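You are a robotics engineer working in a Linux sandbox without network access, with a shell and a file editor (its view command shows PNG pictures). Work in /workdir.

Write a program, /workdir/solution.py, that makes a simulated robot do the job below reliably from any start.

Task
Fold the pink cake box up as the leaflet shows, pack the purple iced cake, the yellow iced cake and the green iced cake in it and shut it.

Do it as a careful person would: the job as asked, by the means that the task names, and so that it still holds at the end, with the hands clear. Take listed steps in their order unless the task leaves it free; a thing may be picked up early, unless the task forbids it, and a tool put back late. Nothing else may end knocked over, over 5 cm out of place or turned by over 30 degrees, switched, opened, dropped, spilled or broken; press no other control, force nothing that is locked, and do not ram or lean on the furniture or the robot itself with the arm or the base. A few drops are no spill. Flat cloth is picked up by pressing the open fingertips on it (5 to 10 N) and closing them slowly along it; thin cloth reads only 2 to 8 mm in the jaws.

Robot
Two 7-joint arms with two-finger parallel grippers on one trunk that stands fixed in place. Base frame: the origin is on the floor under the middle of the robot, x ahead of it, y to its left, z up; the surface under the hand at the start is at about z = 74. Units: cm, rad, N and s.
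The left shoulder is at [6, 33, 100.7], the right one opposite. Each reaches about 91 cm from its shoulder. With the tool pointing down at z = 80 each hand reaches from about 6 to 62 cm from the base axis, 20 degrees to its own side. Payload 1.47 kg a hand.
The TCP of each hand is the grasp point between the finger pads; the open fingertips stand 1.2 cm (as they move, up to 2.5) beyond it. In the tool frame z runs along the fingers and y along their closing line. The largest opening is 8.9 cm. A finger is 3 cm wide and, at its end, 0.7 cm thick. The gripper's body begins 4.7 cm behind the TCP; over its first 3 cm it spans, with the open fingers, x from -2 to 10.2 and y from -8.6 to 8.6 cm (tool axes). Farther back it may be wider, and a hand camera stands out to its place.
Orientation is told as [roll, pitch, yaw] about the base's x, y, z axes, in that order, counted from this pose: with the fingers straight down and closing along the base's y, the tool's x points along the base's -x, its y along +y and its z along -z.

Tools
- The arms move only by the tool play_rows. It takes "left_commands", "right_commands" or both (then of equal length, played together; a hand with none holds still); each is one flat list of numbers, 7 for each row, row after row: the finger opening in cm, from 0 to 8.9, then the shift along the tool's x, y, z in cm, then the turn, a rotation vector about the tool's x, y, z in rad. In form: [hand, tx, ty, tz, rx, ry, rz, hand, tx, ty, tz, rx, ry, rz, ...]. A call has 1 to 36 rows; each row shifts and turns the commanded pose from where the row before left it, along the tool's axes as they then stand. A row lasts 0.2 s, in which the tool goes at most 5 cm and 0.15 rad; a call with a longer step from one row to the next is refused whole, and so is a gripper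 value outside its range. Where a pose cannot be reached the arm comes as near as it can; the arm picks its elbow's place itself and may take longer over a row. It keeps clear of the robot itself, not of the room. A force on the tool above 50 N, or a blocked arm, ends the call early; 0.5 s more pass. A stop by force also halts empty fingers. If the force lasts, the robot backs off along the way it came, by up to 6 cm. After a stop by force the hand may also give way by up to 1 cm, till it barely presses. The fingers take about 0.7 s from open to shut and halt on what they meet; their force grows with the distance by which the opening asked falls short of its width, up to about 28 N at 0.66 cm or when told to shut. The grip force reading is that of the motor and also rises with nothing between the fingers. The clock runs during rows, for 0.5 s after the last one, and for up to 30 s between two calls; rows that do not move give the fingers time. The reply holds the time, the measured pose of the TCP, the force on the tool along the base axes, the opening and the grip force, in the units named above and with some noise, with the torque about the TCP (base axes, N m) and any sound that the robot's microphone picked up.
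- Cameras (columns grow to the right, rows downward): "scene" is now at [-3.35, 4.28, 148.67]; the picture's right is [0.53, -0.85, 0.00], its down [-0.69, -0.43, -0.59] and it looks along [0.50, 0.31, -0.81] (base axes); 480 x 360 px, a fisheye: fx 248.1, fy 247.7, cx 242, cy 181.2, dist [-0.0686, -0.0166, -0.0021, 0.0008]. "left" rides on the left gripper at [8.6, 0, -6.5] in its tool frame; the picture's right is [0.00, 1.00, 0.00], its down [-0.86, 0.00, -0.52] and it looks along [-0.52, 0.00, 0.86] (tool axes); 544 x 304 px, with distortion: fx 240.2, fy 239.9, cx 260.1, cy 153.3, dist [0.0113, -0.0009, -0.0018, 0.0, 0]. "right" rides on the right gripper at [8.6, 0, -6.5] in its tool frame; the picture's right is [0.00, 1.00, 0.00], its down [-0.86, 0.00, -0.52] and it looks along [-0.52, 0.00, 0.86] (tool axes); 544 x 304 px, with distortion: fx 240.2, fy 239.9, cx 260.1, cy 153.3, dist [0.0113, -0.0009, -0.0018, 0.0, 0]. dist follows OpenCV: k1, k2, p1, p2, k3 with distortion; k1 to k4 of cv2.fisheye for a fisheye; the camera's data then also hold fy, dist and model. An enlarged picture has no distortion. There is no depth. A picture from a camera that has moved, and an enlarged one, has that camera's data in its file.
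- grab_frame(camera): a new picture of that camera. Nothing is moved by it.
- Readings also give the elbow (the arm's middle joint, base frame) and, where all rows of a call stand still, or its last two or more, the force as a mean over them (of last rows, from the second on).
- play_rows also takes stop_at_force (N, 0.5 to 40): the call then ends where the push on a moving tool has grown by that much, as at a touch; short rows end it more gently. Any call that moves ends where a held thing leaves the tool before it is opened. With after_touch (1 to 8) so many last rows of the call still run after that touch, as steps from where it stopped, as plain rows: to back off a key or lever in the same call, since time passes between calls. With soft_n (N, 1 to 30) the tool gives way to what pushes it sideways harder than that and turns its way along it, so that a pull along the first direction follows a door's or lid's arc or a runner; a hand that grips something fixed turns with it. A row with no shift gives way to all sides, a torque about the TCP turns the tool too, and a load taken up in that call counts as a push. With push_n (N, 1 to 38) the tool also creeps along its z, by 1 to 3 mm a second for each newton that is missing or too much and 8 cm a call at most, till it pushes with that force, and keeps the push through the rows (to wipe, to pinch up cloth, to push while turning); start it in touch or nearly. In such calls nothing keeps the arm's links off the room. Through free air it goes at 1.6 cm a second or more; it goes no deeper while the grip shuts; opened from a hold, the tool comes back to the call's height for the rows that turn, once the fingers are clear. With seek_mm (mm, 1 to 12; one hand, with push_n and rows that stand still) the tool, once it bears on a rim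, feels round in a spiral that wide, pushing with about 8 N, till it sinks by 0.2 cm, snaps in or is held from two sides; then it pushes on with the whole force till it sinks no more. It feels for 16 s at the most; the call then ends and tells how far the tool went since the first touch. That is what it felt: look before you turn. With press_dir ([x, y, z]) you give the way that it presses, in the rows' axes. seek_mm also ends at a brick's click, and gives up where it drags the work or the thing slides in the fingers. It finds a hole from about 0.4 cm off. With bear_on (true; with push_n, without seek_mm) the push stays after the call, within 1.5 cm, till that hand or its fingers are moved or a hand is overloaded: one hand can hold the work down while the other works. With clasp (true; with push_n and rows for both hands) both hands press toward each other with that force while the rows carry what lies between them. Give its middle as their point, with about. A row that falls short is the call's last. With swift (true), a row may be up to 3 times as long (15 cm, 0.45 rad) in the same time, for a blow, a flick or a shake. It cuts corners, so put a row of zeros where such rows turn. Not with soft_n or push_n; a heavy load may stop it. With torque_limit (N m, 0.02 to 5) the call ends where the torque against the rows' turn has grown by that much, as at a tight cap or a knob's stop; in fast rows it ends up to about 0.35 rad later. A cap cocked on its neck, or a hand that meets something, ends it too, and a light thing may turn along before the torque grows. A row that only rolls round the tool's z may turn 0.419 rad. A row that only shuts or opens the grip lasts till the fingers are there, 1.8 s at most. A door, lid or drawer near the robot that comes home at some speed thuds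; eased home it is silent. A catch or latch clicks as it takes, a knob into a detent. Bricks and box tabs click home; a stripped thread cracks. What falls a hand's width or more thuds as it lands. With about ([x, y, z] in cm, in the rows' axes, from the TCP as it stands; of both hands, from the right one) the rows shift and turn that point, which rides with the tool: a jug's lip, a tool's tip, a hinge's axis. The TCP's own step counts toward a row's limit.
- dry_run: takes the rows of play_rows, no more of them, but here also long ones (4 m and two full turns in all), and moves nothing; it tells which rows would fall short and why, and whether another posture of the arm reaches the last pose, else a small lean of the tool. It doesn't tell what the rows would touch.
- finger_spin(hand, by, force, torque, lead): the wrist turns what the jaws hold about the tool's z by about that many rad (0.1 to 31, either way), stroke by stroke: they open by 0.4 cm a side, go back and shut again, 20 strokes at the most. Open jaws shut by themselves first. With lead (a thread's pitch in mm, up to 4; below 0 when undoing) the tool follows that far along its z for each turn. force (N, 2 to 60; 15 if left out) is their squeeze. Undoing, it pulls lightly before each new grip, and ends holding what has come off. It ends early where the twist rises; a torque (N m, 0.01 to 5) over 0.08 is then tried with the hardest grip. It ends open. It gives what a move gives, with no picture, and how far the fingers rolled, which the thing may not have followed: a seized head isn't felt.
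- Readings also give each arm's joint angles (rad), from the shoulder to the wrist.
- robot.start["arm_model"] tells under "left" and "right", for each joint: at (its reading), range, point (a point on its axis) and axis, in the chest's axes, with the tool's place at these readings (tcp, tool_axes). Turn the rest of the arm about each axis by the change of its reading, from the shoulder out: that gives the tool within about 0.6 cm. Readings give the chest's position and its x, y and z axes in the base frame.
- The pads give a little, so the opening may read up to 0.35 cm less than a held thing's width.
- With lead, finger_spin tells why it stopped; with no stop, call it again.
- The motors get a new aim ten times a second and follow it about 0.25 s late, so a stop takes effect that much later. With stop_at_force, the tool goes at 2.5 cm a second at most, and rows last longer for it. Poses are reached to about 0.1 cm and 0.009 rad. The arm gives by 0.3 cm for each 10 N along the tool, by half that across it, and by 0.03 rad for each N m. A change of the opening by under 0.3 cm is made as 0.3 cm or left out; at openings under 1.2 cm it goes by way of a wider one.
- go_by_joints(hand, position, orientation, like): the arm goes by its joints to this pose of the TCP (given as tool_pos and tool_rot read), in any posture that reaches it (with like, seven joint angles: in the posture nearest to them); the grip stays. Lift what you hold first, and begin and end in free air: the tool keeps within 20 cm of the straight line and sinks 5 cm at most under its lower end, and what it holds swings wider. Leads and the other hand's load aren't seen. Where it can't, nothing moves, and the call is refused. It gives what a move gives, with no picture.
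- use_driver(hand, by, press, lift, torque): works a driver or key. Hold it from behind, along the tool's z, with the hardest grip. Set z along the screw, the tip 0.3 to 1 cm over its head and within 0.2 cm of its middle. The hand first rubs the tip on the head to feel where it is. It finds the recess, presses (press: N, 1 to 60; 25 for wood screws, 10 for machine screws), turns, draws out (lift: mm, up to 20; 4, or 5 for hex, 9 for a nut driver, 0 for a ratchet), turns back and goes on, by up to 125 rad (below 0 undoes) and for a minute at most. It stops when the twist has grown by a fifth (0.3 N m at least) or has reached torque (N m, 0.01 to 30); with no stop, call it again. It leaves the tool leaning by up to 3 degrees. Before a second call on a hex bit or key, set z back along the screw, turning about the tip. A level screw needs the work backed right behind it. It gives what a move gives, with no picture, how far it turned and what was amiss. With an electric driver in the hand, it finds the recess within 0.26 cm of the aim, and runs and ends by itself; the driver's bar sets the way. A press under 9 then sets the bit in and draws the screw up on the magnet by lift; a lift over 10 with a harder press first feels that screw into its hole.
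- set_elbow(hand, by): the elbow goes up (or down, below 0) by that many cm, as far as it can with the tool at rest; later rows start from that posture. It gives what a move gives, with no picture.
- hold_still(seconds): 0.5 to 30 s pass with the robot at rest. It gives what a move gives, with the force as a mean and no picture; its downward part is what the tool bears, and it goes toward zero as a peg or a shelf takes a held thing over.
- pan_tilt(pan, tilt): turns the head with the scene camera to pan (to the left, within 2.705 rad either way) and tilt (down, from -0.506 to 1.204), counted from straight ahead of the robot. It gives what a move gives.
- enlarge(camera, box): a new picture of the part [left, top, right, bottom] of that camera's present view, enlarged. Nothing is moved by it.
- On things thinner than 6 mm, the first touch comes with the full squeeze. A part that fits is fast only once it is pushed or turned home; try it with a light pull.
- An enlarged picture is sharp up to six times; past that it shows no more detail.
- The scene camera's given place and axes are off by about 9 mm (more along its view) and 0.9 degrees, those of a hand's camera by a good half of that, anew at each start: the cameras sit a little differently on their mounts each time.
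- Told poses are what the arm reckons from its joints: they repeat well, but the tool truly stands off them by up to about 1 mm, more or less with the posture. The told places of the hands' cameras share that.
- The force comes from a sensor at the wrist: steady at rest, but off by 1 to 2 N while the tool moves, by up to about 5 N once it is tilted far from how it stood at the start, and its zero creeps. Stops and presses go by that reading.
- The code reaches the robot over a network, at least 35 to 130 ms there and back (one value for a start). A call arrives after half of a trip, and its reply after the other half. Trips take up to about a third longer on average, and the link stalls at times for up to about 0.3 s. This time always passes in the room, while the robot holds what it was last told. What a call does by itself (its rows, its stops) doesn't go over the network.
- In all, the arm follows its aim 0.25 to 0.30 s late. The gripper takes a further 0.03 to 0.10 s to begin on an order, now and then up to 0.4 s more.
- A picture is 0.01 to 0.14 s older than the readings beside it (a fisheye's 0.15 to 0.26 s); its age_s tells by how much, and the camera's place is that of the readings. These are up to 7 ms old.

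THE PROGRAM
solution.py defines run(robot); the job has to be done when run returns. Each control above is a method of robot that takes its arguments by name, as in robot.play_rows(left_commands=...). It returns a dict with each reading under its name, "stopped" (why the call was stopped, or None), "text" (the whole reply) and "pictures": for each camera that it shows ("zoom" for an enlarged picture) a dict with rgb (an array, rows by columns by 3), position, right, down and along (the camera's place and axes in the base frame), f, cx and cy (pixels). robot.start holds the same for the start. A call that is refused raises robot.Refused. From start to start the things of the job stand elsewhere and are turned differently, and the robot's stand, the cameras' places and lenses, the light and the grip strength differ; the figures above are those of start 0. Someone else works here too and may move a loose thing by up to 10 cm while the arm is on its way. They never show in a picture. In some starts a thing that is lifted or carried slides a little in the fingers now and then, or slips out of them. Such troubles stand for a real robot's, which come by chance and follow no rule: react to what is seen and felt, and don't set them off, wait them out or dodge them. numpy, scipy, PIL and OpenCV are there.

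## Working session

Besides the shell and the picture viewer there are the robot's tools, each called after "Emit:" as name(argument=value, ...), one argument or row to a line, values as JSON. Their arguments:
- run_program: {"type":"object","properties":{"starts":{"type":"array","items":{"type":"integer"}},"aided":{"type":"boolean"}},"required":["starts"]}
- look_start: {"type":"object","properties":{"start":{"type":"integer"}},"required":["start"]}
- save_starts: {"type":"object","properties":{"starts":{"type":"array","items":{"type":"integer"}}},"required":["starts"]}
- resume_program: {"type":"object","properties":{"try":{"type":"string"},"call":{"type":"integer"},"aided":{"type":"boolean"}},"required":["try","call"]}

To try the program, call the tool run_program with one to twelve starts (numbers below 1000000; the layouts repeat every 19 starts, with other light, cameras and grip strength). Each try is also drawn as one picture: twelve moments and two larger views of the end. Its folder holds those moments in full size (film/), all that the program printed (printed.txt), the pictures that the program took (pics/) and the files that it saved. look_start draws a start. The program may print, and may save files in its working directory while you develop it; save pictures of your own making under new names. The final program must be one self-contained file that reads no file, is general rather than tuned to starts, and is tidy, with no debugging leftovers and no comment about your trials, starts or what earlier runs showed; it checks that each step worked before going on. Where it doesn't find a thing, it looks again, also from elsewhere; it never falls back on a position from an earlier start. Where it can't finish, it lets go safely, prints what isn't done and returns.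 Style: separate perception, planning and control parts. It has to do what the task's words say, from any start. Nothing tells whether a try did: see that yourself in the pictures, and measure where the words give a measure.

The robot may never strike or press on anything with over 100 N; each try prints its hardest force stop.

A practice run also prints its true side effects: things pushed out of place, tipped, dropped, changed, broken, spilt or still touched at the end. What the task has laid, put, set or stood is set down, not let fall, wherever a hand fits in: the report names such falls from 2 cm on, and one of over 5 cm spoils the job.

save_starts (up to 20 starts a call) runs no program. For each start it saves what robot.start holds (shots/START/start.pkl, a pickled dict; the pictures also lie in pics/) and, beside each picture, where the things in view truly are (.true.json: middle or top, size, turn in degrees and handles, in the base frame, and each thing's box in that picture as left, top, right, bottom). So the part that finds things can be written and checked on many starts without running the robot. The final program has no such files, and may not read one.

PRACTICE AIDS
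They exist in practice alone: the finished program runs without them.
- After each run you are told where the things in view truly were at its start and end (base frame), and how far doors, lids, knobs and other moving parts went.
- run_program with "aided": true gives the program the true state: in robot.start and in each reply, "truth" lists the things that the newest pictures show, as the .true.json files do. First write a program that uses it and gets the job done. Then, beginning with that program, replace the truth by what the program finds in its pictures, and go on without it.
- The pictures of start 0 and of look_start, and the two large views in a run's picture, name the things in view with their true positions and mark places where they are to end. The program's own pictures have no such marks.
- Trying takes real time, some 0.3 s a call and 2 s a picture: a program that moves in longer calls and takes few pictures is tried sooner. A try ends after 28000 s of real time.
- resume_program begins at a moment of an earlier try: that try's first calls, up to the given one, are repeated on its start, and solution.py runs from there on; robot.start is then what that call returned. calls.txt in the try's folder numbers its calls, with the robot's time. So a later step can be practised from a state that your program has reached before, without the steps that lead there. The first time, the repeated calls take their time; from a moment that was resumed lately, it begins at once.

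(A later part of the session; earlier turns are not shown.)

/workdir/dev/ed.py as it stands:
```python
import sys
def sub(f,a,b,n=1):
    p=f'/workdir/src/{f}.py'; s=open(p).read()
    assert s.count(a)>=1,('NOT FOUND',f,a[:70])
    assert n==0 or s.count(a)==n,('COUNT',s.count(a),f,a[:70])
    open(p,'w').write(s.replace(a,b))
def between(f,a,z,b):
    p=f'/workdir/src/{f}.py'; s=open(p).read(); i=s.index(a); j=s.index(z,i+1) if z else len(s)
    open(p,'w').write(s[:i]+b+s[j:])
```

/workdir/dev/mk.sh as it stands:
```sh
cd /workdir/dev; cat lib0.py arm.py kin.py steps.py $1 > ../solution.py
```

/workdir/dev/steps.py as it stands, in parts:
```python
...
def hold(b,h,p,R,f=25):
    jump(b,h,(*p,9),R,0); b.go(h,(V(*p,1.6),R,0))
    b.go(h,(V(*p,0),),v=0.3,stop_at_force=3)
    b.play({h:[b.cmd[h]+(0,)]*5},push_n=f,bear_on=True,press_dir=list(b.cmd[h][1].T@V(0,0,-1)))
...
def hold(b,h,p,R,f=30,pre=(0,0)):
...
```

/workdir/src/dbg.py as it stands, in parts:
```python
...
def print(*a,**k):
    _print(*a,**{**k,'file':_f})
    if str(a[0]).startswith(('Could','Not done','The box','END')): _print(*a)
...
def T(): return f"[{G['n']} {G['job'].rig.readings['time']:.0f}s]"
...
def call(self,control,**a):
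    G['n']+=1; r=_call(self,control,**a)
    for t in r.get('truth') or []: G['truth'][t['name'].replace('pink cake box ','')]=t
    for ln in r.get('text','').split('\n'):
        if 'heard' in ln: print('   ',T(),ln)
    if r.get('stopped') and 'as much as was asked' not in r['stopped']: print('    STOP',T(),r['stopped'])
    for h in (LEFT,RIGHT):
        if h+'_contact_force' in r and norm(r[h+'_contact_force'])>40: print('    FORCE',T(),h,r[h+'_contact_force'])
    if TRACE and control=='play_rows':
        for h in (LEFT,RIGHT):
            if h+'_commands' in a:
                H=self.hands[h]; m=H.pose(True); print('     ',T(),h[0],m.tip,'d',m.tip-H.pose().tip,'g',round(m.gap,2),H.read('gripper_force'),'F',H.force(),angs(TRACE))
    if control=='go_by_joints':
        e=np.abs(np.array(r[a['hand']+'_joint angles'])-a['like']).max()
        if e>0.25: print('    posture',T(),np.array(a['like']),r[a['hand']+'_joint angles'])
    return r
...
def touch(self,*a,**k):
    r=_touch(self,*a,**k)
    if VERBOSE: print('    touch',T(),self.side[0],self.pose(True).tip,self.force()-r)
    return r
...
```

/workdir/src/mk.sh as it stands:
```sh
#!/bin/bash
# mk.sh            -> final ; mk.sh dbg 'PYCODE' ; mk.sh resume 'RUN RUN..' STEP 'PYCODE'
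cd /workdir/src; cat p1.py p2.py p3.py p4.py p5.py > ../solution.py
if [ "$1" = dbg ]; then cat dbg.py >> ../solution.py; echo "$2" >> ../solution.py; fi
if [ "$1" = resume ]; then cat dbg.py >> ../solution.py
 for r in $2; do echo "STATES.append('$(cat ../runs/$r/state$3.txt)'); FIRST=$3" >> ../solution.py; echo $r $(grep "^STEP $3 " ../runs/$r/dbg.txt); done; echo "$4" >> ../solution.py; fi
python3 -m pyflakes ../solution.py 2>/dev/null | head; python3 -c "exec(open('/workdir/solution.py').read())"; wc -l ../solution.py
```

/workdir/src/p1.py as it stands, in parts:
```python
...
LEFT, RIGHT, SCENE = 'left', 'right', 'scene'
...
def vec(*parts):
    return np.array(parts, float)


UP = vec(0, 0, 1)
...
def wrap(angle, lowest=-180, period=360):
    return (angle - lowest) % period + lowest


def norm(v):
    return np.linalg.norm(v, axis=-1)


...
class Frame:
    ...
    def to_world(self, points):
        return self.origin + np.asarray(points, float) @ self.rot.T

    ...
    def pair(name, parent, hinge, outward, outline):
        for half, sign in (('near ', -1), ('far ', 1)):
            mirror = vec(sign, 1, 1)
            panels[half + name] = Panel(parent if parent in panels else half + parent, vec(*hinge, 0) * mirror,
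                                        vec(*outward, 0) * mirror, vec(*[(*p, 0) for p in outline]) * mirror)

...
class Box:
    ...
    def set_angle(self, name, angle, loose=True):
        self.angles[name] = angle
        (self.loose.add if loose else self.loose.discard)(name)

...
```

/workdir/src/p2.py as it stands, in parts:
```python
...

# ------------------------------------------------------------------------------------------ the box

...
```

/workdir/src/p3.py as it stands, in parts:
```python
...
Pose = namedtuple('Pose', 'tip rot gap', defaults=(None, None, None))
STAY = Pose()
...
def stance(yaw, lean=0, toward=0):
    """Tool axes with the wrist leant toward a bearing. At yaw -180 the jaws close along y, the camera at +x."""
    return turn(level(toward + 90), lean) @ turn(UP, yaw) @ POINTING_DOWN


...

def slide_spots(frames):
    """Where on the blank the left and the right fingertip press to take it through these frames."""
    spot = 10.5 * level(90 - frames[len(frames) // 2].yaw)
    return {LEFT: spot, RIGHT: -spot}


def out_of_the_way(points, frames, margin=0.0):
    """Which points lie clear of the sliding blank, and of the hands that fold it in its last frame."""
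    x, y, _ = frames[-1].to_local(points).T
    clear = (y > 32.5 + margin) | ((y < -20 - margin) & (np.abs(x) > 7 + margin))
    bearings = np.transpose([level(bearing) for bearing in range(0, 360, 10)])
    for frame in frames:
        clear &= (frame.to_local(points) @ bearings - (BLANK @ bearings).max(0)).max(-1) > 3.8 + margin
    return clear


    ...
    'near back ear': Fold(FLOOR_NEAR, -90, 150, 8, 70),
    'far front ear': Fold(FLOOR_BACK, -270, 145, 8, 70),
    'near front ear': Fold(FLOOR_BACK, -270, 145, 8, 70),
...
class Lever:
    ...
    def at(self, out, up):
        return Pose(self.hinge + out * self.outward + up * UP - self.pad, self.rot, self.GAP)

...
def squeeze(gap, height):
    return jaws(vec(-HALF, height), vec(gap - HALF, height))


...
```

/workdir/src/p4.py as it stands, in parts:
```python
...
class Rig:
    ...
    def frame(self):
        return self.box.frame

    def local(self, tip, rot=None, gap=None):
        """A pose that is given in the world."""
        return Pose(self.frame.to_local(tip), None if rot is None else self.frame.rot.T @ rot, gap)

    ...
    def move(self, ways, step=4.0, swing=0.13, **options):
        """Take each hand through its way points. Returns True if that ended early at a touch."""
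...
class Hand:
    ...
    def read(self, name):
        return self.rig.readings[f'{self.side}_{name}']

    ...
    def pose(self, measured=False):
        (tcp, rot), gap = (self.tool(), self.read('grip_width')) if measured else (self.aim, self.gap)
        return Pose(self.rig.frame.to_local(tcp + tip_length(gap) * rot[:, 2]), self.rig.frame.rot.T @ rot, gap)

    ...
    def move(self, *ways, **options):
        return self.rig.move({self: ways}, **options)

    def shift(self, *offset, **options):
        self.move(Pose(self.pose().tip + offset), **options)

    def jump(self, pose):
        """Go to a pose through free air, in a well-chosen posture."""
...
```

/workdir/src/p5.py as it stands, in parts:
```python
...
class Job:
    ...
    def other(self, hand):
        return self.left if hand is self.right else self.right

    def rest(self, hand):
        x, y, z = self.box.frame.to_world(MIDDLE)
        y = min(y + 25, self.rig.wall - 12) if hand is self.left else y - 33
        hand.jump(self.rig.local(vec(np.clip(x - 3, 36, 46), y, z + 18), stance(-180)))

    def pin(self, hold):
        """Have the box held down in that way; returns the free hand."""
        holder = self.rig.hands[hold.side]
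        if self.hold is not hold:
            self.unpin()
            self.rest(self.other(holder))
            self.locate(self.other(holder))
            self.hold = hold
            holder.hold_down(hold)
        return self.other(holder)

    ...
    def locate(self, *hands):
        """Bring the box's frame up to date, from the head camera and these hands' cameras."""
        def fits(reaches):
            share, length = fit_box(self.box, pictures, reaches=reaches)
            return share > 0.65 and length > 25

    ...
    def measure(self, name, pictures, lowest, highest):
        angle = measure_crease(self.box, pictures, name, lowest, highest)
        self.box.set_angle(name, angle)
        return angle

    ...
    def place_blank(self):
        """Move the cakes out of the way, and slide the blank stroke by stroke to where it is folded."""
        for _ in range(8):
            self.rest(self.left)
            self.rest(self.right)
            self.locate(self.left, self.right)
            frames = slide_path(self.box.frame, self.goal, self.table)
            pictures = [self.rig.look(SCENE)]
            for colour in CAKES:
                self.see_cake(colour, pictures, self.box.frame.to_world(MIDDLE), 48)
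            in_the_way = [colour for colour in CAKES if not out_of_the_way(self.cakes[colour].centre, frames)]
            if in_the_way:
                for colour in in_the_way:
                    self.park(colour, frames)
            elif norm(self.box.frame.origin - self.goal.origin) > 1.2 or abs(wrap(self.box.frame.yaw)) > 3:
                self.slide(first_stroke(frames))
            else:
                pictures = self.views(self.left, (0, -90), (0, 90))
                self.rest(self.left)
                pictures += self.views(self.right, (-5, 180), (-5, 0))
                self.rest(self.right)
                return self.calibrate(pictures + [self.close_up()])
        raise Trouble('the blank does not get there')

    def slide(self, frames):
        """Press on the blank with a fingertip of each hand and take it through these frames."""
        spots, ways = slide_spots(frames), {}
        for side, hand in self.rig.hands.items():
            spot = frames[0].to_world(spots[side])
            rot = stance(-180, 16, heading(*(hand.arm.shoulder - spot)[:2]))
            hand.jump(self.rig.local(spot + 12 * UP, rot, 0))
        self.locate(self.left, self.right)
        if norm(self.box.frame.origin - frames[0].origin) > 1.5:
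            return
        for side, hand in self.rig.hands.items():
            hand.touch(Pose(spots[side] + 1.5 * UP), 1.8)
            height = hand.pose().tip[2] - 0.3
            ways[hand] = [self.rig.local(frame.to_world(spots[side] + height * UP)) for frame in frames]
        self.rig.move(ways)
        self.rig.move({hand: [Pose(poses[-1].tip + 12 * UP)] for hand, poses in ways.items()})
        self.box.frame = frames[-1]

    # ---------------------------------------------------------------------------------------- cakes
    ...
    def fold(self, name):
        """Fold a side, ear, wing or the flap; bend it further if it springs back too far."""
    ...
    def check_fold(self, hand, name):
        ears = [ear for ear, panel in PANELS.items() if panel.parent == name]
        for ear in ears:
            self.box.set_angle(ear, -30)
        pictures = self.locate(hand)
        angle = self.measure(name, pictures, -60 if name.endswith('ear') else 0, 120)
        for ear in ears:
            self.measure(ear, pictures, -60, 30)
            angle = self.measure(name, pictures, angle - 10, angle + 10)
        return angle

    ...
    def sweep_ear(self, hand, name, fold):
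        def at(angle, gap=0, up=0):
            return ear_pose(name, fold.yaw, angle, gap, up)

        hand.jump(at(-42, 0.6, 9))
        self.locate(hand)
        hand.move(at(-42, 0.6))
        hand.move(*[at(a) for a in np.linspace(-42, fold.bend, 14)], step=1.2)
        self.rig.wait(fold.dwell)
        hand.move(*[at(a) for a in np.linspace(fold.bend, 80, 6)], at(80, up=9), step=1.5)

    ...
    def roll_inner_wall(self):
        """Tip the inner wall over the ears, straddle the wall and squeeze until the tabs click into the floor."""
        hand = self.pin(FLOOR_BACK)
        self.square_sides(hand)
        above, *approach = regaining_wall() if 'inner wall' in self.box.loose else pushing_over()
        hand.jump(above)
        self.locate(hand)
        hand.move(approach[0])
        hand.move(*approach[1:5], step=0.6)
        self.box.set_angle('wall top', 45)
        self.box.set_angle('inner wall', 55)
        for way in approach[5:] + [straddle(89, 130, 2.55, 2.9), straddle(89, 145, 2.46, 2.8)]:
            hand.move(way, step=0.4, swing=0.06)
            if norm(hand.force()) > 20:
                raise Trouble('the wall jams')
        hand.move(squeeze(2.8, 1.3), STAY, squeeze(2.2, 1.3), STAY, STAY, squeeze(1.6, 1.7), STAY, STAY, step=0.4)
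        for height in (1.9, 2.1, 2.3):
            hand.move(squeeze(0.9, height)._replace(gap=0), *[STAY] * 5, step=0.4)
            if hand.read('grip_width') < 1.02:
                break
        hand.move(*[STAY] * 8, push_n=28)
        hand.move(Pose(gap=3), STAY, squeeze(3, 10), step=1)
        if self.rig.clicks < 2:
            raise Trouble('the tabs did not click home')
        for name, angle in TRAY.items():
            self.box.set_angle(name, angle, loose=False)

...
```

View /tmp/a.png

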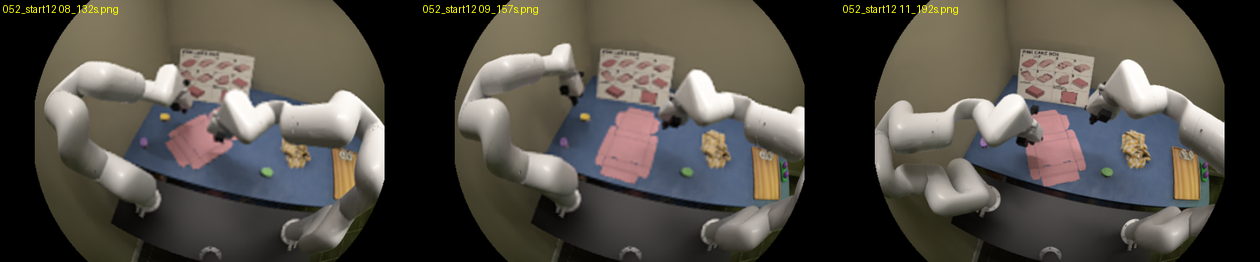

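```bash
cd /workdir; python3 - <<'E'
import sys; sys.path.insert(0,'dev')
from ed import *
between('p3',"def slide_spots(frames):","def out_of_the_way",'''def slide_spots(frames, wall):
    """Where on the blank the left and the right fingertip press to take it through these frames: on opposite
    outer panels, as nearly side by side as can be."""
    pairs = vec(((0, 25), (0, -13.7)), ((10.9, 8.7), (-10.9, -9)), ((-10.9, 8.7), (10.9, -9)), ((11.2, 0), (-11.2, 0)))
    pairs = np.pad(np.vstack([pairs, pairs[:, ::-1]]), ((0, 0), (0, 0), (0, 1)))

    def merit(pair):
        left, right = np.transpose([frame.to_world(pair)[:, 1] for frame in frames])
        return (left - right).min() / norm(pair[0] - pair[1]) - max(0, left.max() + 14 - wall)

    return dict(zip((LEFT, RIGHT), max(pairs, key=merit)))


def slide_poses(frames, spot, shoulder):
    """A fingertip's poses on that spot, in the world. It leans only to reach far, and ends a little beyond the
    goal because the arm gives."""
    tips = vec(*[frame.to_world(spot) for frame in frames])
    tips = np.vstack([tips, tips[-1] + 0.35 * (tips[-1] - tips[-2]) / (norm(tips[-1] - tips[-2]) + 1e-6)])
    lean = np.interp(norm((tips - shoulder)[:, :2]).max(), (62, 75), (0, 18))
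    return [Pose(tip + vec(min(1.3, lean / 3), 0, 0), stance(-180, lean, 180), 0) for tip in tips]


''')
between('p5',"    def slide(self, frames):","    # ----------------------------------------------------------------------------------------",'''    def slide(self, frames):
        """Press on the blank with a fingertip of each hand and take it through these frames."""
        spots = slide_spots(frames, self.rig.wall)
        paths = {hand: slide_poses(frames, spots[side], hand.arm.shoulder) for side, hand in self.rig.hands.items()}
        for hand, (first, *_) in paths.items():
            hand.jump(self.rig.local(first.tip + 10 * UP, first.rot, 0))
        self.locate(self.left, self.right)
        if norm(self.box.frame.origin - frames[0].origin) > 0.8 or abs(wrap(self.box.frame.yaw - frames[0].yaw)) > 3:
            return
        for hand, path in paths.items():
            hand.touch(self.rig.local(path[0].tip + 1.5 * UP), 1.8)
            height = hand.pose().tip[2] - 0.3
            paths[hand] = [self.rig.local(pose.tip + height * UP) for pose in path]
        self.rig.move(paths)
        self.rig.move({hand: [Pose(path[-1].tip + 7 * UP)] for hand, path in paths.items()})
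        self.box.frame = frames[-1]

''')
sub('p5',"abs(wrap(self.box.frame.yaw)) > 3:\n                self.slide","abs(wrap(self.box.frame.yaw)) > 4:\n                self.slide")
sub('p5',"return share > 0.65 and length > 25","return share > 0.55 and length > 25")
sub('p5',"for height in (1.9, 2.1, 2.3):","for height in (2.1, 2.3, 2.5, 2.7):")
sub('p5',"""        hand.move(Pose(gap=3), STAY, squeeze(3, 10), step=1)
""","""        hand.shift(0, 0, 1, step=0.5)
        hand.move(Pose(gap=3), STAY, squeeze(3, 11), step=1)
""")
sub('p3',"-270, 145, 8, 70)","-270, 153, 8, 70)",2)
sub('p5',"""            self.box.set_angle(ear, -30)
        pictures = self.locate(hand)
        angle = self.measure(name, pictures, -60 if name.endswith('ear') else 0, 120)
        for ear in ears:
            self.measure(ear, pictures, -60, 30)
            angle = self.measure(name, pictures, angle - 10, angle + 10)
        return angle""","""            self.box.set_angle(ear, -20)
        pictures = self.locate(hand)
        angle = self.measure(name, pictures, -60 if name.endswith('ear') else 0, 106)
        for ear in ears:
            self.measure(ear, pictures, -60, 30)
        return angle""")
sub('p5',"""            self.rest(self.other(holder))
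            self.locate(self.other(holder))
            self.hold = hold""","""            self.rest(self.other(holder))
            holder.jump(Pose(hold.spot + 12 * UP, hold.rot, 0))
            self.locate(self.left, self.right)
            self.hold = hold""")
sub('p5',"""        hand.jump(at(-42, 0.6, 9))
        self.locate(hand)
        hand.move(at(-42, 0.6))
        hand.move(*[at(a) for a in np.linspace(-42, fold.bend, 14)], step=1.2)""","""        start = min(-35, self.box.angles[name] - 12)
        hand.jump(at(start, 0.6, 9))
        self.locate(hand)
        hand.move(at(start, 0.6))
        hand.move(*[at(a) for a in np.linspace(start, fold.bend, 14)], step=1.2)""")
sub('dbg',"""    if control=='go_by_joints':
        e=""","""    if control in('play_rows','go_by_joints') and r['left_elbow'][1]>self.wall-15 and ('left_commands' in a or a.get('hand')==LEFT): print('    ELBOW',T(),control[0],len(a.get('left_commands',[]))//7,r['left_elbow'],round(self.wall),np.array(r['left_joint angles']))
    if control=='go_by_joints':
        e=""")
sub('dbg',"if e>0.25:","if e>0.5:")
E
cat > /tmp/t9.py <<'E'
import sys,pickle,json; sys.path.insert(0,'/workdir/dev')
from logs import *
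print(open('/tmp/t5.py').read()[:1500])
E
cat /tmp/t5.py | head -40; nproc
```

```text
exec(open('/workdir/dev/logs.py').read())
import json
EY={0:(35,60),1:(35,60),3:(25,55),13:(25,55),5:(30,55),7:(35,55),9:(25,50),17:(25,50),18:(25,50),11:(30,60),12:(20,55),14:(25,60),15:(35,50),16:(20,65)}
SH={LEFT:vec(6,33,100.7),RIGHT:vec(6,-33,100.7)}; ims=[]
for k in range(19):
    E,YL=EY.get(k,(30,50)); T={}
    for c in('scene','left','right'):
        for t in json.load(open(f'/workdir/shots/{k}/pics/000_{c}.true.json'))['things']: T.setdefault(t['name'],t)
    b=T['pink cake box']; f=Frame(*b['centre'][:2],74,b['yaw']); t=Table.__new__(Table); t.front,t.far,t.right,t.left=E-.4,E+48,YL-76.4,YL-.7
    g=t.grid=plan_view(f.to_world(MIDDLE),60,70,.25); x,y=g[...,0],g[...,1]
    bl=(x<t.front)|(y>t.left)|((x>t.far)&(y>YL-50)&(y<YL-12))|(x>E+58)|((x>E+17)&(x<E+42)&(y<t.right)&(y>YL-95)); t.room=cv2.distanceTransform((~bl).astype('u1'),cv2.DIST_L2,5)*.25
    cakes={c:Cake(vec(*T[c+' iced cake']['centre'][:2],74),T[c+' iced cake']['yaw'],0) for c in CAKES}
    goal=work_frame(t,74); fr=slide_path(f,goal,t); out=f'{k} goal {goal.origin[:2]} n={len(fr)}'
    im=np.where(bl[...,None],60,(70,100,160)).astype('u1'); P=lambda p:(p-g[0,0])[...,:2]/.25
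    for a in fr: fill(im,P(a.to_world(BLANK)),(200,150,150))
    for a in (f,goal):
        for p in PANELS.values(): cv2.polylines(im,[P(a.to_world(p.outline)).astype('i4')],True,(90,0,0))
    for c in CAKES:
        side=LEFT if cakes[c].centre[1]>f.to_world(MIDDLE)[1] else RIGHT; oth=[v.centre for o,v in cakes.items() if o!=c]; col={'p':(200,0,255),'y':(255,255,0),'g':(0,255,0)}[c[0]]
        gr=plan_grasp(cakes[c],SH[side],t,oth,[]); cv2.ellipse(im,tuple(P(cakes[c].centre).astype(int).tolist()),(12,9),cakes[c].yaw,0,360,col,1)
        out+=f' | {c[0]} {gr.yaw+180:.0f} {"L" if gr.lengthwise else "S"} {hand_room(cakes[c].centre,gr.yaw,gr.open,t,oth,[]):.1f}'
        if not out_of_the_way(cakes[c].centre,fr):
            try: s=parking_spot(cakes[c],side,SH[side],fr,t,oth); cakes[c]=Cake(s,90,0); out+=f' -> {goal.to_local(s)[:2].round()}'
            except Trouble: out+=' NO SPOT'
        cv2.ellipse(im,tuple(P(cakes[c].centre).astype(int).tolist()),(12,9),cakes[c].yaw,0,360,col,-1)
    print(out); ims.append(im[50:450,80:400].transpose(1,0,2)[::-1,::-1].copy())
tile(ims,5,380,labels=[str(k) for k in range(19)])
2
```

```bash
cd /workdir; src/mk.sh dbg 'TRIES=2; VERBOSE=False'
```

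```text
1678 ../solution.py
```

Emit:
run_program(
  starts=[12,1,15,16,9],
  aided=true,
)

```text
start 12: the program ran to its end; ended at 1113 s after 718 calls; force stops 1, the hardest at 50 N; side effects: none; picture: runs/056_start12/film.png
truly, at the start (base frame, cm): pink cake box middle [42.9, 19.6, 74.1], turned -128.0 degrees; purple iced cake middle [32.0, 46.2, 75.2], turned 37.0 degrees; pink cake box inside top [43.0, 19.4, 74.3], turned -128.0 degrees; yellow iced cake middle [50.1, 37.5, 75.2], turned -14.0 degrees; green iced cake middle [33.0, -1.6, 75.2], turned 155.0 degrees; pink cake box right back ear middle [43.0, 5.7, 74.1], turned to 0.0 degrees (shut 90.0, open 0.0); pink cake box right lid wing middle [50.4, 1.1, 74.1], turned to 0.0 degrees (shut 90.0, open 0.0); pink cake box inner wall middle [32.1, 28.1, 74.1], turned to 0.0 degrees (shut 90.0, open 0.0); pink cake box back wall middle [49.8, 14.1, 74.1], turned to -0.0 degrees (shut 90.0, open 0.0); pink cake box lid middle [56.3, 8.9, 74.1], turned to -0.0 degrees (shut 90.0, open 0.0); pink cake box right side middle [36.1, 11.1, 74.1], turned to 0.0 degrees (shut 90.0, open 0.0); pink cake box wall top middle [34.0, 26.6, 74.1], turned to -0.0 degrees (shut 90.0, open 0.0); pink cake box front wall middle [35.9, 25.0, 74.1], turned to -0.0 degrees (shut 90.0, open 0.0); pink cake box left front ear middle [42.5, 33.6, 74.1], turned to -0.0 degrees (shut 90.0, open 0.0); pink cake box lid flap middle [62.4, 4.0, 74.1], turned to 0.0 degrees (shut 90.0, open 0.0); pink cake box left lid wing middle [62.6, 16.4, 74.1], turned to 0.0 degrees (shut 90.0, open 0.0)
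truly, at the end (base frame, cm): pink cake box middle [41.4, 8.1, 74.1], turned -3.0 degrees; purple iced cake middle [36.5, 8.9, 75.5], turned 87.0 degrees; pink cake box inside top [41.4, 8.3, 74.3], turned -3.0 degrees; yellow iced cake middle [41.2, 8.8, 75.5], turned -90.0 degrees; green iced cake middle [46.0, 8.5, 75.5], turned 88.0 degrees; napkin middle [48.0, -29.4, 75.9], its own corners [[46.6, -32.1, 74.0], [37.5, -27.7, 74.1], [46.8, -20.9, 74.6], [60.9, -36.5, 74.1]], 24% lying open; pink cake box wall top middle [41.1, 1.8, 78.5], turned to 81.3 degrees (shut 90.0, open 0.0); pink cake box front wall middle [41.0, 1.4, 76.3], turned to 89.4 degrees (shut 90.0, open 0.0); pink cake box inner wall middle [41.1, 2.1, 76.4], turned to 97.7 degrees (shut 90.0, open 0.0); pink cake box left front ear middle [35.1, 2.1, 76.3], turned to 89.5 degrees (shut 90.0, open 0.0); pink cake box lid flap middle [41.1, 2.6, 76.5], turned to 85.4 degrees (shut 90.0, open 0.0); pink cake box right front ear middle [47.0, 1.5, 76.3], turned to 89.5 degrees (shut 90.0, open 0.0); pink cake box back wall middle [41.7, 14.9, 76.3], turned to 87.1 degrees (shut 90.0, open 0.0); pink cake box left back ear middle [35.5, 14.8, 76.3], turned to 89.3 degrees (shut 90.0, open 0.0); pink cake box right back ear middle [47.9, 14.2, 76.3], turned to 89.3 degrees (shut 90.0, open 0.0); pink cake box lid middle [41.4, 8.8, 78.3], turned to 94.1 degrees (shut 90.0, open 0.0)
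truly, parts that move: pink cake box right back ear turns from 90 (shut) to 0 (open) degrees: 0 at the start, -51.6 to 142.4 on the way, 89.3 at the end; pink cake box right lid wing turns from 90 (shut) to 0 (open) degrees: 0 at the start, 0 to 157.4 on the way, 93.5 at the end; pink cake box inner wall turns from 90 (shut) to 0 (open) degrees: 0 at the start, 0 to 109.5 on the way, 97.7 at the end; pink cake box back wall turns from 90 (shut) to 0 (open) degrees: -0 at the start, -0.3 to 90.6 on the way, 87.1 at the end; pink cake box lid turns from 90 (shut) to 0 (open) degrees: -0 at the start, -0.2 to 94.1 on the way, 94.1 at the end; pink cake box right side turns from 90 (shut) to 0 (open) degrees: 0 at the start, -0.1 to 152.7 on the way, 89.8 at the end; pink cake box wall top turns from 90 (shut) to 0 (open) degrees: -0 at the start, -0.1 to 98.4 on the way, 81.3 at the end; pink cake box front wall turns from 90 (shut) to 0 (open) degrees: -0 at the start, -0.1 to 91.1 on the way, 89.4 at the end
Could not slide the blank into place: stopped in row 19 (right hand): the force on the tool passed its limit at 50 N (the readings are from after the stop); the commanded pose is now the measured one
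Could not fold the flap: the edge slipped off the pad
The box is folded, packed and shut.
END [718 1113s] real 1521

start 1: the program ran to its end; ended at 562 s after 394 calls; force stops 0; side effects: none; picture: runs/056_start1/film.png
truly, at the start (base frame, cm): pink cake box middle [60.1, 19.2, 74.1], turned 96.0 degrees; purple iced cake middle [52.6, 49.0, 75.2], turned -54.0 degrees; pink cake box inside top [60.0, 19.2, 74.3], turned 96.0 degrees; yellow iced cake middle [58.7, 38.5, 75.2], turned -39.0 degrees; green iced cake middle [46.0, -1.4, 75.2], turned -129.0 degrees; pink cake box right lid wing middle [41.9, 27.2, 74.1], turned to 0.0 degrees (shut 90.0, open 0.0); pink cake box right back ear middle [50.4, 29.1, 74.1], turned to 0.0 degrees (shut 90.0, open 0.0); pink cake box left lid wing middle [43.8, 7.7, 74.1], turned to 0.0 degrees (shut 90.0, open 0.0); pink cake box left back ear middle [52.5, 7.6, 74.1], turned to 0.0 degrees (shut 90.0, open 0.0); pink cake box lid flap middle [35.3, 16.7, 74.1], turned to 0.0 degrees (shut 90.0, open 0.0); pink cake box lid middle [43.1, 17.5, 74.1], turned to -0.0 degrees (shut 90.0, open 0.0); pink cake box left side middle [61.2, 8.4, 74.1], turned to 0.0 degrees (shut 90.0, open 0.0); pink cake box right side middle [59.1, 30.0, 74.1], turned to 0.0 degrees (shut 90.0, open 0.0); pink cake box back wall middle [51.3, 18.3, 74.1], turned to -0.0 degrees (shut 90.0, open 0.0); pink cake box left front ear middle [70.2, 9.3, 74.1], turned to -0.0 degrees (shut 90.0, open 0.0); napkin middle [63.1, -24.4, 75.9], its own corners [[61.6, -27.1, 74.0], [52.6, -22.7, 74.1], [61.8, -15.9, 74.6], [75.9, -31.4, 74.1]], 24% lying open
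truly, at the end (base frame, cm): pink cake box middle [50.5, 11.8, 74.1], turned 2.0 degrees; purple iced cake middle [52.6, 49.0, 75.2], turned -54.0 degrees; pink cake box inside top [50.5, 12.0, 74.3], turned 2.0 degrees; yellow iced cake middle [67.5, 46.7, 75.2], turned -88.0 degrees; green iced cake middle [40.7, -10.4, 75.2], turned -90.0 degrees; pink cake box right back ear middle [56.8, 18.6, 76.5], turned to 84.4 degrees (shut 90.0, open 0.0); pink cake box left back ear middle [43.8, 18.2, 76.6], turned to 83.8 degrees (shut 90.0, open 0.0); pink cake box back wall middle [50.3, 20.6, 74.2], turned to 0.0 degrees (shut 90.0, open 0.0); pink cake box right side middle [59.4, 12.1, 76.3], turned to 83.7 degrees (shut 90.0, open 0.0); pink cake box left side middle [41.6, 11.6, 76.3], turned to 81.5 degrees (shut 90.0, open 0.0); pink cake box lid middle [50.0, 28.9, 74.2], turned to -0.0 degrees (shut 90.0, open 0.0); pink cake box right lid wing middle [59.8, 29.5, 74.2], turned to 0.2 degrees (shut 90.0, open 0.0); pink cake box left lid wing middle [40.2, 28.9, 74.2], turned to 0.3 degrees (shut 90.0, open 0.0); pink cake box front wall middle [50.8, 3.0, 74.2], turned to 0.1 degrees (shut 90.0, open 0.0); pink cake box right front ear middle [60.8, 3.3, 76.2], turned to -25.0 degrees (shut 90.0, open 0.0); pink cake box left front ear middle [41.2, 2.6, 76.2], turned to -13.7 degrees (shut 90.0, open 0.0)
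truly, parts that move: pink cake box right lid wing turns from 90 (shut) to 0 (open) degrees: 0 at the start, 0 to 0.3 on the way, 0.2 at the end; pink cake box right back ear turns from 90 (shut) to 0 (open) degrees: 0 at the start, -53.9 to 143.8 on the way, 84.4 at the end; pink cake box left lid wing turns from 90 (shut) to 0 (open) degrees: 0 at the start, 0 to 0.3 on the way, 0.3 at the end; pink cake box left back ear turns from 90 (shut) to 0 (open) degrees: 0 at the start, -29.9 to 142.2 on the way, 83.8 at the end; pink cake box lid flap turns from 90 (shut) to 0 (open) degrees: 0 at the start, 0 to 0 on the way, -0 at the end; pink cake box lid turns from 90 (shut) to 0 (open) degrees: -0 at the start, -0.1 to -0 on the way, -0 at the end; pink cake box left side turns from 90 (shut) to 0 (open) degrees: 0 at the start, -0.2 to 147 on the way, 81.5 at the end; pink cake box right side turns from 90 (shut) to 0 (open) degrees: 0 at the start, 0 to 153.4 on the way, 83.7 at the end
Could not slide the blank into place: the yellow cake is not in the hand
Could not fold the far front ear: the right hand does not reach
Could not fold the far front ear: the right hand does not reach
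Not done: fold the far front ear, fold the near front ear, raise the front wall, roll the inner wall over the ears, fold the near wing, fold the far wing, fold the flap, raise the back wall, pack the purple cake, pack the yellow cake, pack the green cake, shut the lid
END [394 562s] real 829

start 15: the program ran to its end; ended at 108 s after 69 calls; force stops 0; side effects: none; picture: runs/056_start15/film.png
truly, at the start (base frame, cm): pink cake box middle [55.6, 18.4, 74.1], turned -79.0 degrees; purple iced cake middle [52.5, 40.1, 75.2], turned -140.0 degrees; pink cake box inside top [55.8, 18.5, 74.3], turned -79.0 degrees; yellow iced cake middle [43.6, 43.1, 75.2], turned 116.0 degrees; green iced cake middle [69.0, -6.3, 75.2], turned -78.0 degrees; pink cake box left front ear middle [44.6, 27.2, 74.1], turned to -0.0 degrees (shut 90.0, open 0.0); pink cake box right front ear middle [48.9, 6.1, 74.1], turned to -0.0 degrees (shut 90.0, open 0.0); pink cake box inner wall middle [42.1, 15.7, 74.1], turned to 0.0 degrees (shut 90.0, open 0.0); pink cake box wall top middle [44.5, 16.2, 74.1], turned to -0.0 degrees (shut 90.0, open 0.0); pink cake box right side middle [57.7, 7.8, 74.1], turned to 0.0 degrees (shut 90.0, open 0.0); pink cake box left side middle [53.5, 29.0, 74.1], turned to 0.0 degrees (shut 90.0, open 0.0); pink cake box front wall middle [46.9, 16.7, 74.1], turned to -0.0 degrees (shut 90.0, open 0.0); pink cake box right back ear middle [66.3, 9.6, 74.1], turned to 0.0 degrees (shut 90.0, open 0.0); pink cake box left back ear middle [62.1, 30.7, 74.1], turned to 0.0 degrees (shut 90.0, open 0.0); pink cake box back wall middle [64.3, 20.2, 74.1], turned to -0.0 degrees (shut 90.0, open 0.0); pink cake box right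 lid wing middle [74.6, 12.2, 74.1], turned to 0.0 degrees (shut 90.0, open 0.0)
truly, at the end (base frame, cm): pink cake box middle [55.6, 18.4, 74.2], turned -79.0 degrees; purple iced cake middle [52.5, 40.1, 75.2], turned -140.0 degrees; pink cake box inside top [55.8, 18.5, 74.3], turned -79.0 degrees; yellow iced cake middle [43.6, 43.1, 75.2], turned 116.0 degrees; green iced cake middle [73.0, 0.9, 75.2], turned -66.0 degrees; pink cake box left front ear middle [44.6, 27.2, 74.2], turned to -0.0 degrees (shut 90.0, open 0.0); pink cake box left side middle [53.5, 29.0, 74.2], turned to 0.0 degrees (shut 90.0, open 0.0); pink cake box left back ear middle [62.1, 30.7, 74.2], turned to 0.0 degrees (shut 90.0, open 0.0); pink cake box right front ear middle [48.9, 6.1, 74.2], turned to -0.0 degrees (shut 90.0, open 0.0); pink cake box front wall middle [47.0, 16.7, 74.2], turned to -0.0 degrees (shut 90.0, open 0.0); pink cake box wall top middle [44.5, 16.2, 74.1], turned to -0.0 degrees (shut 90.0, open 0.0); pink cake box inner wall middle [42.1, 15.7, 74.1], turned to 0.0 degrees (shut 90.0, open 0.0); pink cake box right side middle [57.7, 7.8, 74.2], turned to 0.0 degrees (shut 90.0, open 0.0); pink cake box left lid wing middle [70.7, 31.5, 74.2], turned to 0.0 degrees (shut 90.0, open 0.0); pink cake box back wall middle [64.3, 20.2, 74.1], turned to -0.0 degrees (shut 90.0, open 0.0); napkin middle [63.0, -34.4, 75.9], its own corners [[61.6, -37.1, 74.0], [52.5, -32.7, 74.1], [61.8, -25.9, 74.6], [75.9, -41.5, 74.1]], 24% lying open
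truly, parts that move: pink cake box left front ear turns from 90 (shut) to 0 (open) degrees: -0 at the start, -0 to -0 on the way, -0 at the end; pink cake box right front ear turns from 90 (shut) to 0 (open) degrees: -0 at the start, -0 to -0 on the way, -0 at the end; pink cake box inner wall turns from 90 (shut) to 0 (open) degrees: 0 at the start, 0 to 0 on the way, 0 at the end; pink cake box wall top turns from 90 (shut) to 0 (open) degrees: -0 at the start, -0 to -0 on the way, -0 at the end; pink cake box right side turns from 90 (shut) to 0 (open) degrees: 0 at the start, 0 to 0 on the way, 0 at the end; pink cake box left side turns from 90 (shut) to 0 (open) degrees: 0 at the start, 0 to 0 on the way, 0 at the end; pink cake box front wall turns from 90 (shut) to 0 (open) degrees: -0 at the start, -0 to -0 on the way, -0 at the end; pink cake box right back ear turns from 90 (shut) to 0 (open) degrees: 0 at the start, 0 to 0 on the way, 0 at the end
Could not slide the blank into place: the green cake is not in the hand
Could not slide the blank into place: the right hand does not reach
Not done: slide the blank into place, fold the near side, fold the far side, fold the far back ear, fold the near back ear, fold the far front ear, fold the near front ear, raise the front wall, roll the inner wall over the ears, fold the near wing, fold the far wing, fold the flap, raise the back wall, pack the purple cake, pack the yellow cake, pack the green cake, shut the lid
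END [69 108s] real 151

start 16: the program ran to its end; ended at 736 s after 473 calls; force stops 1, the hardest at 50 N; side effects: none; picture: runs/056_start16/film.png
truly, at the start (base frame, cm): pink cake box middle [40.8, 30.7, 74.1], turned -111.0 degrees; purple iced cake middle [30.6, 54.7, 75.2], turned 54.0 degrees; pink cake box inside top [41.0, 30.7, 74.3], turned -111.0 degrees; yellow iced cake middle [53.1, 48.9, 75.2], turned 127.0 degrees; green iced cake middle [38.4, 11.5, 75.2], turned 13.0 degrees; pink cake box right back ear middle [45.1, 17.5, 74.1], turned to 0.0 degrees (shut 90.0, open 0.0); pink cake box right lid wing middle [53.5, 15.3, 74.1], turned to 0.0 degrees (shut 90.0, open 0.0); pink cake box inner wall middle [28.0, 35.7, 74.1], turned to 0.0 degrees (shut 90.0, open 0.0); pink cake box wall top middle [30.3, 34.8, 74.1], turned to -0.0 degrees (shut 90.0, open 0.0); pink cake box front wall middle [32.6, 33.9, 74.1], turned to -0.0 degrees (shut 90.0, open 0.0); pink cake box right side middle [36.9, 20.6, 74.1], turned to 0.0 degrees (shut 90.0, open 0.0); pink cake box left front ear middle [36.3, 44.0, 74.1], turned to -0.0 degrees (shut 90.0, open 0.0); pink cake box back wall middle [49.0, 27.5, 74.1], turned to -0.0 degrees (shut 90.0, open 0.0); pink cake box left side middle [44.7, 40.8, 74.1], turned to 0.0 degrees (shut 90.0, open 0.0); pink cake box lid middle [56.8, 24.5, 74.1], turned to -0.0 degrees (shut 90.0, open 0.0); pink cake box right front ear middle [28.5, 23.9, 74.1], turned to -0.0 degrees (shut 90.0, open 0.0)
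truly, at the end (base frame, cm): pink cake box middle [48.2, 19.5, 74.1], turned 4.0 degrees; purple iced cake middle [30.6, 54.7, 75.2], turned 54.0 degrees; pink cake box inside top [48.2, 19.7, 74.3], turned 4.0 degrees; yellow iced cake middle [53.1, 51.5, 75.2], turned 91.0 degrees; green iced cake middle [35.1, -8.3, 75.2], turned 87.0 degrees; pink cake box left back ear middle [41.4, 25.6, 76.4], turned to 84.7 degrees (shut 90.0, open 0.0); pink cake box right back ear middle [53.9, 26.5, 76.3], turned to 84.8 degrees (shut 90.0, open 0.0); pink cake box back wall middle [47.5, 28.3, 74.1], turned to -0.0 degrees (shut 90.0, open 0.0); pink cake box right side middle [56.8, 20.2, 76.3], turned to 90.1 degrees (shut 90.0, open 0.0); pink cake box left side middle [39.5, 18.9, 76.3], turned to 87.7 degrees (shut 90.0, open 0.0); pink cake box inner wall middle [48.8, 12.1, 79.5], turned to 31.4 degrees (shut 90.0, open 0.0); pink cake box lid middle [46.9, 36.6, 74.1], turned to 0.0 degrees (shut 90.0, open 0.0); pink cake box right front ear middle [54.6, 13.6, 76.3], turned to 87.8 degrees (shut 90.0, open 0.0); pink cake box left front ear middle [42.7, 12.6, 76.4], turned to 86.0 degrees (shut 90.0, open 0.0); pink cake box wall top middle [48.9, 10.3, 77.9], turned to 57.4 degrees (shut 90.0, open 0.0); pink cake box front wall middle [48.8, 11.5, 75.8], turned to 51.6 degrees (shut 90.0, open 0.0)
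truly, parts that move: pink cake box right back ear turns from 90 (shut) to 0 (open) degrees: 0 at the start, -52 to 143.7 on the way, 84.8 at the end; pink cake box right lid wing turns from 90 (shut) to 0 (open) degrees: 0 at the start, 0 to 0.1 on the way, 0.1 at the end; pink cake box inner wall turns from 90 (shut) to 0 (open) degrees: 0 at the start, 0 to 56.1 on the way, 31.4 at the end; pink cake box wall top turns from 90 (shut) to 0 (open) degrees: -0 at the start, -0.1 to 98.2 on the way, 57.4 at the end; pink cake box front wall turns from 90 (shut) to 0 (open) degrees: -0 at the start, -0 to 90.7 on the way, 51.6 at the end; pink cake box right side turns from 90 (shut) to 0 (open) degrees: 0 at the start, -0.1 to 152.8 on the way, 90.1 at the end; pink cake box left front ear turns from 90 (shut) to 0 (open) degrees: -0 at the start, -35 to 146 on the way, 86 at the end; pink cake box back wall turns from 90 (shut) to 0 (open) degrees: -0 at the start, -0 to 0.4 on the way, -0 at the end
Could not slide the blank into place: stopped in row 14 (right hand): the force on the tool passed its limit at 50 N (the readings are from after the stop); the commanded pose is now the measured one
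Could not roll the inner wall over the ears: the tabs did not click home
Could not roll the inner wall over the ears: the right hand does not reach
Not done: roll the inner wall over the ears, fold the near wing, fold the far wing, fold the flap, raise the back wall, pack the purple cake, pack the yellow cake, pack the green cake, shut the lid
END [473 736s] real 979

start 9: the program ran to its end; ended at 861 s after 558 calls; force stops 0; side effects: none; picture: runs/056_start9/film.png
truly, at the start (base frame, cm): pink cake box middle [46.5, 19.9, 74.1], turned -72.0 degrees; purple iced cake middle [53.7, 43.2, 75.2], turned -58.0 degrees; pink cake box inside top [46.7, 20.0, 74.3], turned -72.0 degrees; yellow iced cake middle [29.3, 34.1, 75.2], turned 91.0 degrees; green iced cake middle [35.3, -13.0, 75.2], turned -87.0 degrees; pink cake box right front ear middle [41.1, 6.9, 74.1], turned to -0.0 degrees (shut 90.0, open 0.0); pink cake box right side middle [49.8, 9.6, 74.1], turned to 0.0 degrees (shut 90.0, open 0.0); pink cake box left front ear middle [34.6, 27.5, 74.1], turned to -0.0 degrees (shut 90.0, open 0.0); pink cake box right back ear middle [58.1, 12.3, 74.1], turned to 0.0 degrees (shut 90.0, open 0.0); pink cake box front wall middle [38.1, 17.2, 74.1], turned to -0.0 degrees (shut 90.0, open 0.0); pink cake box wall top middle [35.7, 16.5, 74.1], turned to -0.0 degrees (shut 90.0, open 0.0); pink cake box inner wall middle [33.4, 15.7, 74.1], turned to 0.0 degrees (shut 90.0, open 0.0); pink cake box left side middle [43.2, 30.2, 74.1], turned to 0.0 degrees (shut 90.0, open 0.0); pink cake box back wall middle [54.9, 22.6, 74.1], turned to -0.0 degrees (shut 90.0, open 0.0); pink cake box right lid wing middle [66.0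, 15.8, 74.1], turned to 0.0 degrees (shut 90.0, open 0.0); pink cake box left back ear middle [51.6, 32.8, 74.1], turned to 0.0 degrees (shut 90.0, open 0.0)
truly, at the end (base frame, cm): pink cake box middle [47.2, 2.5, 74.1], turned -3.0 degrees; purple iced cake middle [53.7, 43.2, 75.2], turned -58.0 degrees; pink cake box inside top [47.2, 2.7, 74.3], turned -3.0 degrees; yellow iced cake middle [35.8, 37.2, 75.2], turned 92.0 degrees; green iced cake middle [36.0, -19.4, 75.2], turned -89.0 degrees; napkin middle [53.0, -34.4, 75.9], its own corners [[51.6, -37.1, 74.0], [42.5, -32.7, 74.1], [51.8, -25.9, 74.6], [65.9, -41.5, 74.1]], 24% lying open; pink cake box lid flap middle [48.1, 18.6, 88.7], turned to 65.2 degrees (shut 90.0, open 0.0); pink cake box wall top middle [46.9, -3.9, 78.5], turned to 81.9 degrees (shut 90.0, open 0.0); pink cake box front wall middle [46.8, -4.2, 76.3], turned to 89.4 degrees (shut 90.0, open 0.0); pink cake box inner wall middle [46.9, -3.5, 76.4], turned to 97.0 degrees (shut 90.0, open 0.0); pink cake box left front ear middle [40.9, -3.5, 76.3], turned to 89.5 degrees (shut 90.0, open 0.0); pink cake box lid middle [47.9, 15.8, 82.2], turned to 6.5 degrees (shut 90.0, open 0.0); pink cake box right lid wing middle [56.0, 14.2, 83.4], turned to 93.3 degrees (shut 90.0, open 0.0); pink cake box left lid wing middle [39.8, 15.1, 83.4], turned to 92.8 degrees (shut 90.0, open 0.0); pink cake box left side middle [38.5, 3.0, 76.3], turned to 89.0 degrees (shut 90.0, open 0.0); pink cake box right side middle [55.8, 2.0, 76.3], turned to 90.8 degrees (shut 90.0, open 0.0)
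truly, parts that move: pink cake box right front ear turns from 90 (shut) to 0 (open) degrees: -0 at the start, -61.9 to 146.7 on the way, 89.6 at the end; pink cake box right side turns from 90 (shut) to 0 (open) degrees: 0 at the start, 0 to 155.7 on the way, 90.8 at the end; pink cake box left front ear turns from 90 (shut) to 0 (open) degrees: -0 at the start, -27.9 to 147.5 on the way, 89.5 at the end; pink cake box right back ear turns from 90 (shut) to 0 (open) degrees: 0 at the start, -61.9 to 144.8 on the way, 87.1 at the end; pink cake box front wall turns from 90 (shut) to 0 (open) degrees: -0 at the start, -0 to 90.7 on the way, 89.4 at the end; pink cake box wall top turns from 90 (shut) to 0 (open) degrees: -0 at the start, -0.2 to 98.7 on the way, 81.9 at the end; pink cake box inner wall turns from 90 (shut) to 0 (open) degrees: 0 at the start, 0 to 109.6 on the way, 97 at the end; pink cake box left side turns from 90 (shut) to 0 (open) degrees: 0 at the start, 0 to 146.5 on the way, 89 at the end
Could not slide the blank into place: the yellow cake is not in the hand
Could not pack the purple cake: stopped (left hand): the arm was blocked; the commanded pose is now the measured one
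Could not pack the purple cake: stopped (left hand): the arm was blocked; the commanded pose is now the measured one
Not done: pack the purple cake, pack the yellow cake, pack the green cake, shut the lid
END [558 861s] real 1203
```

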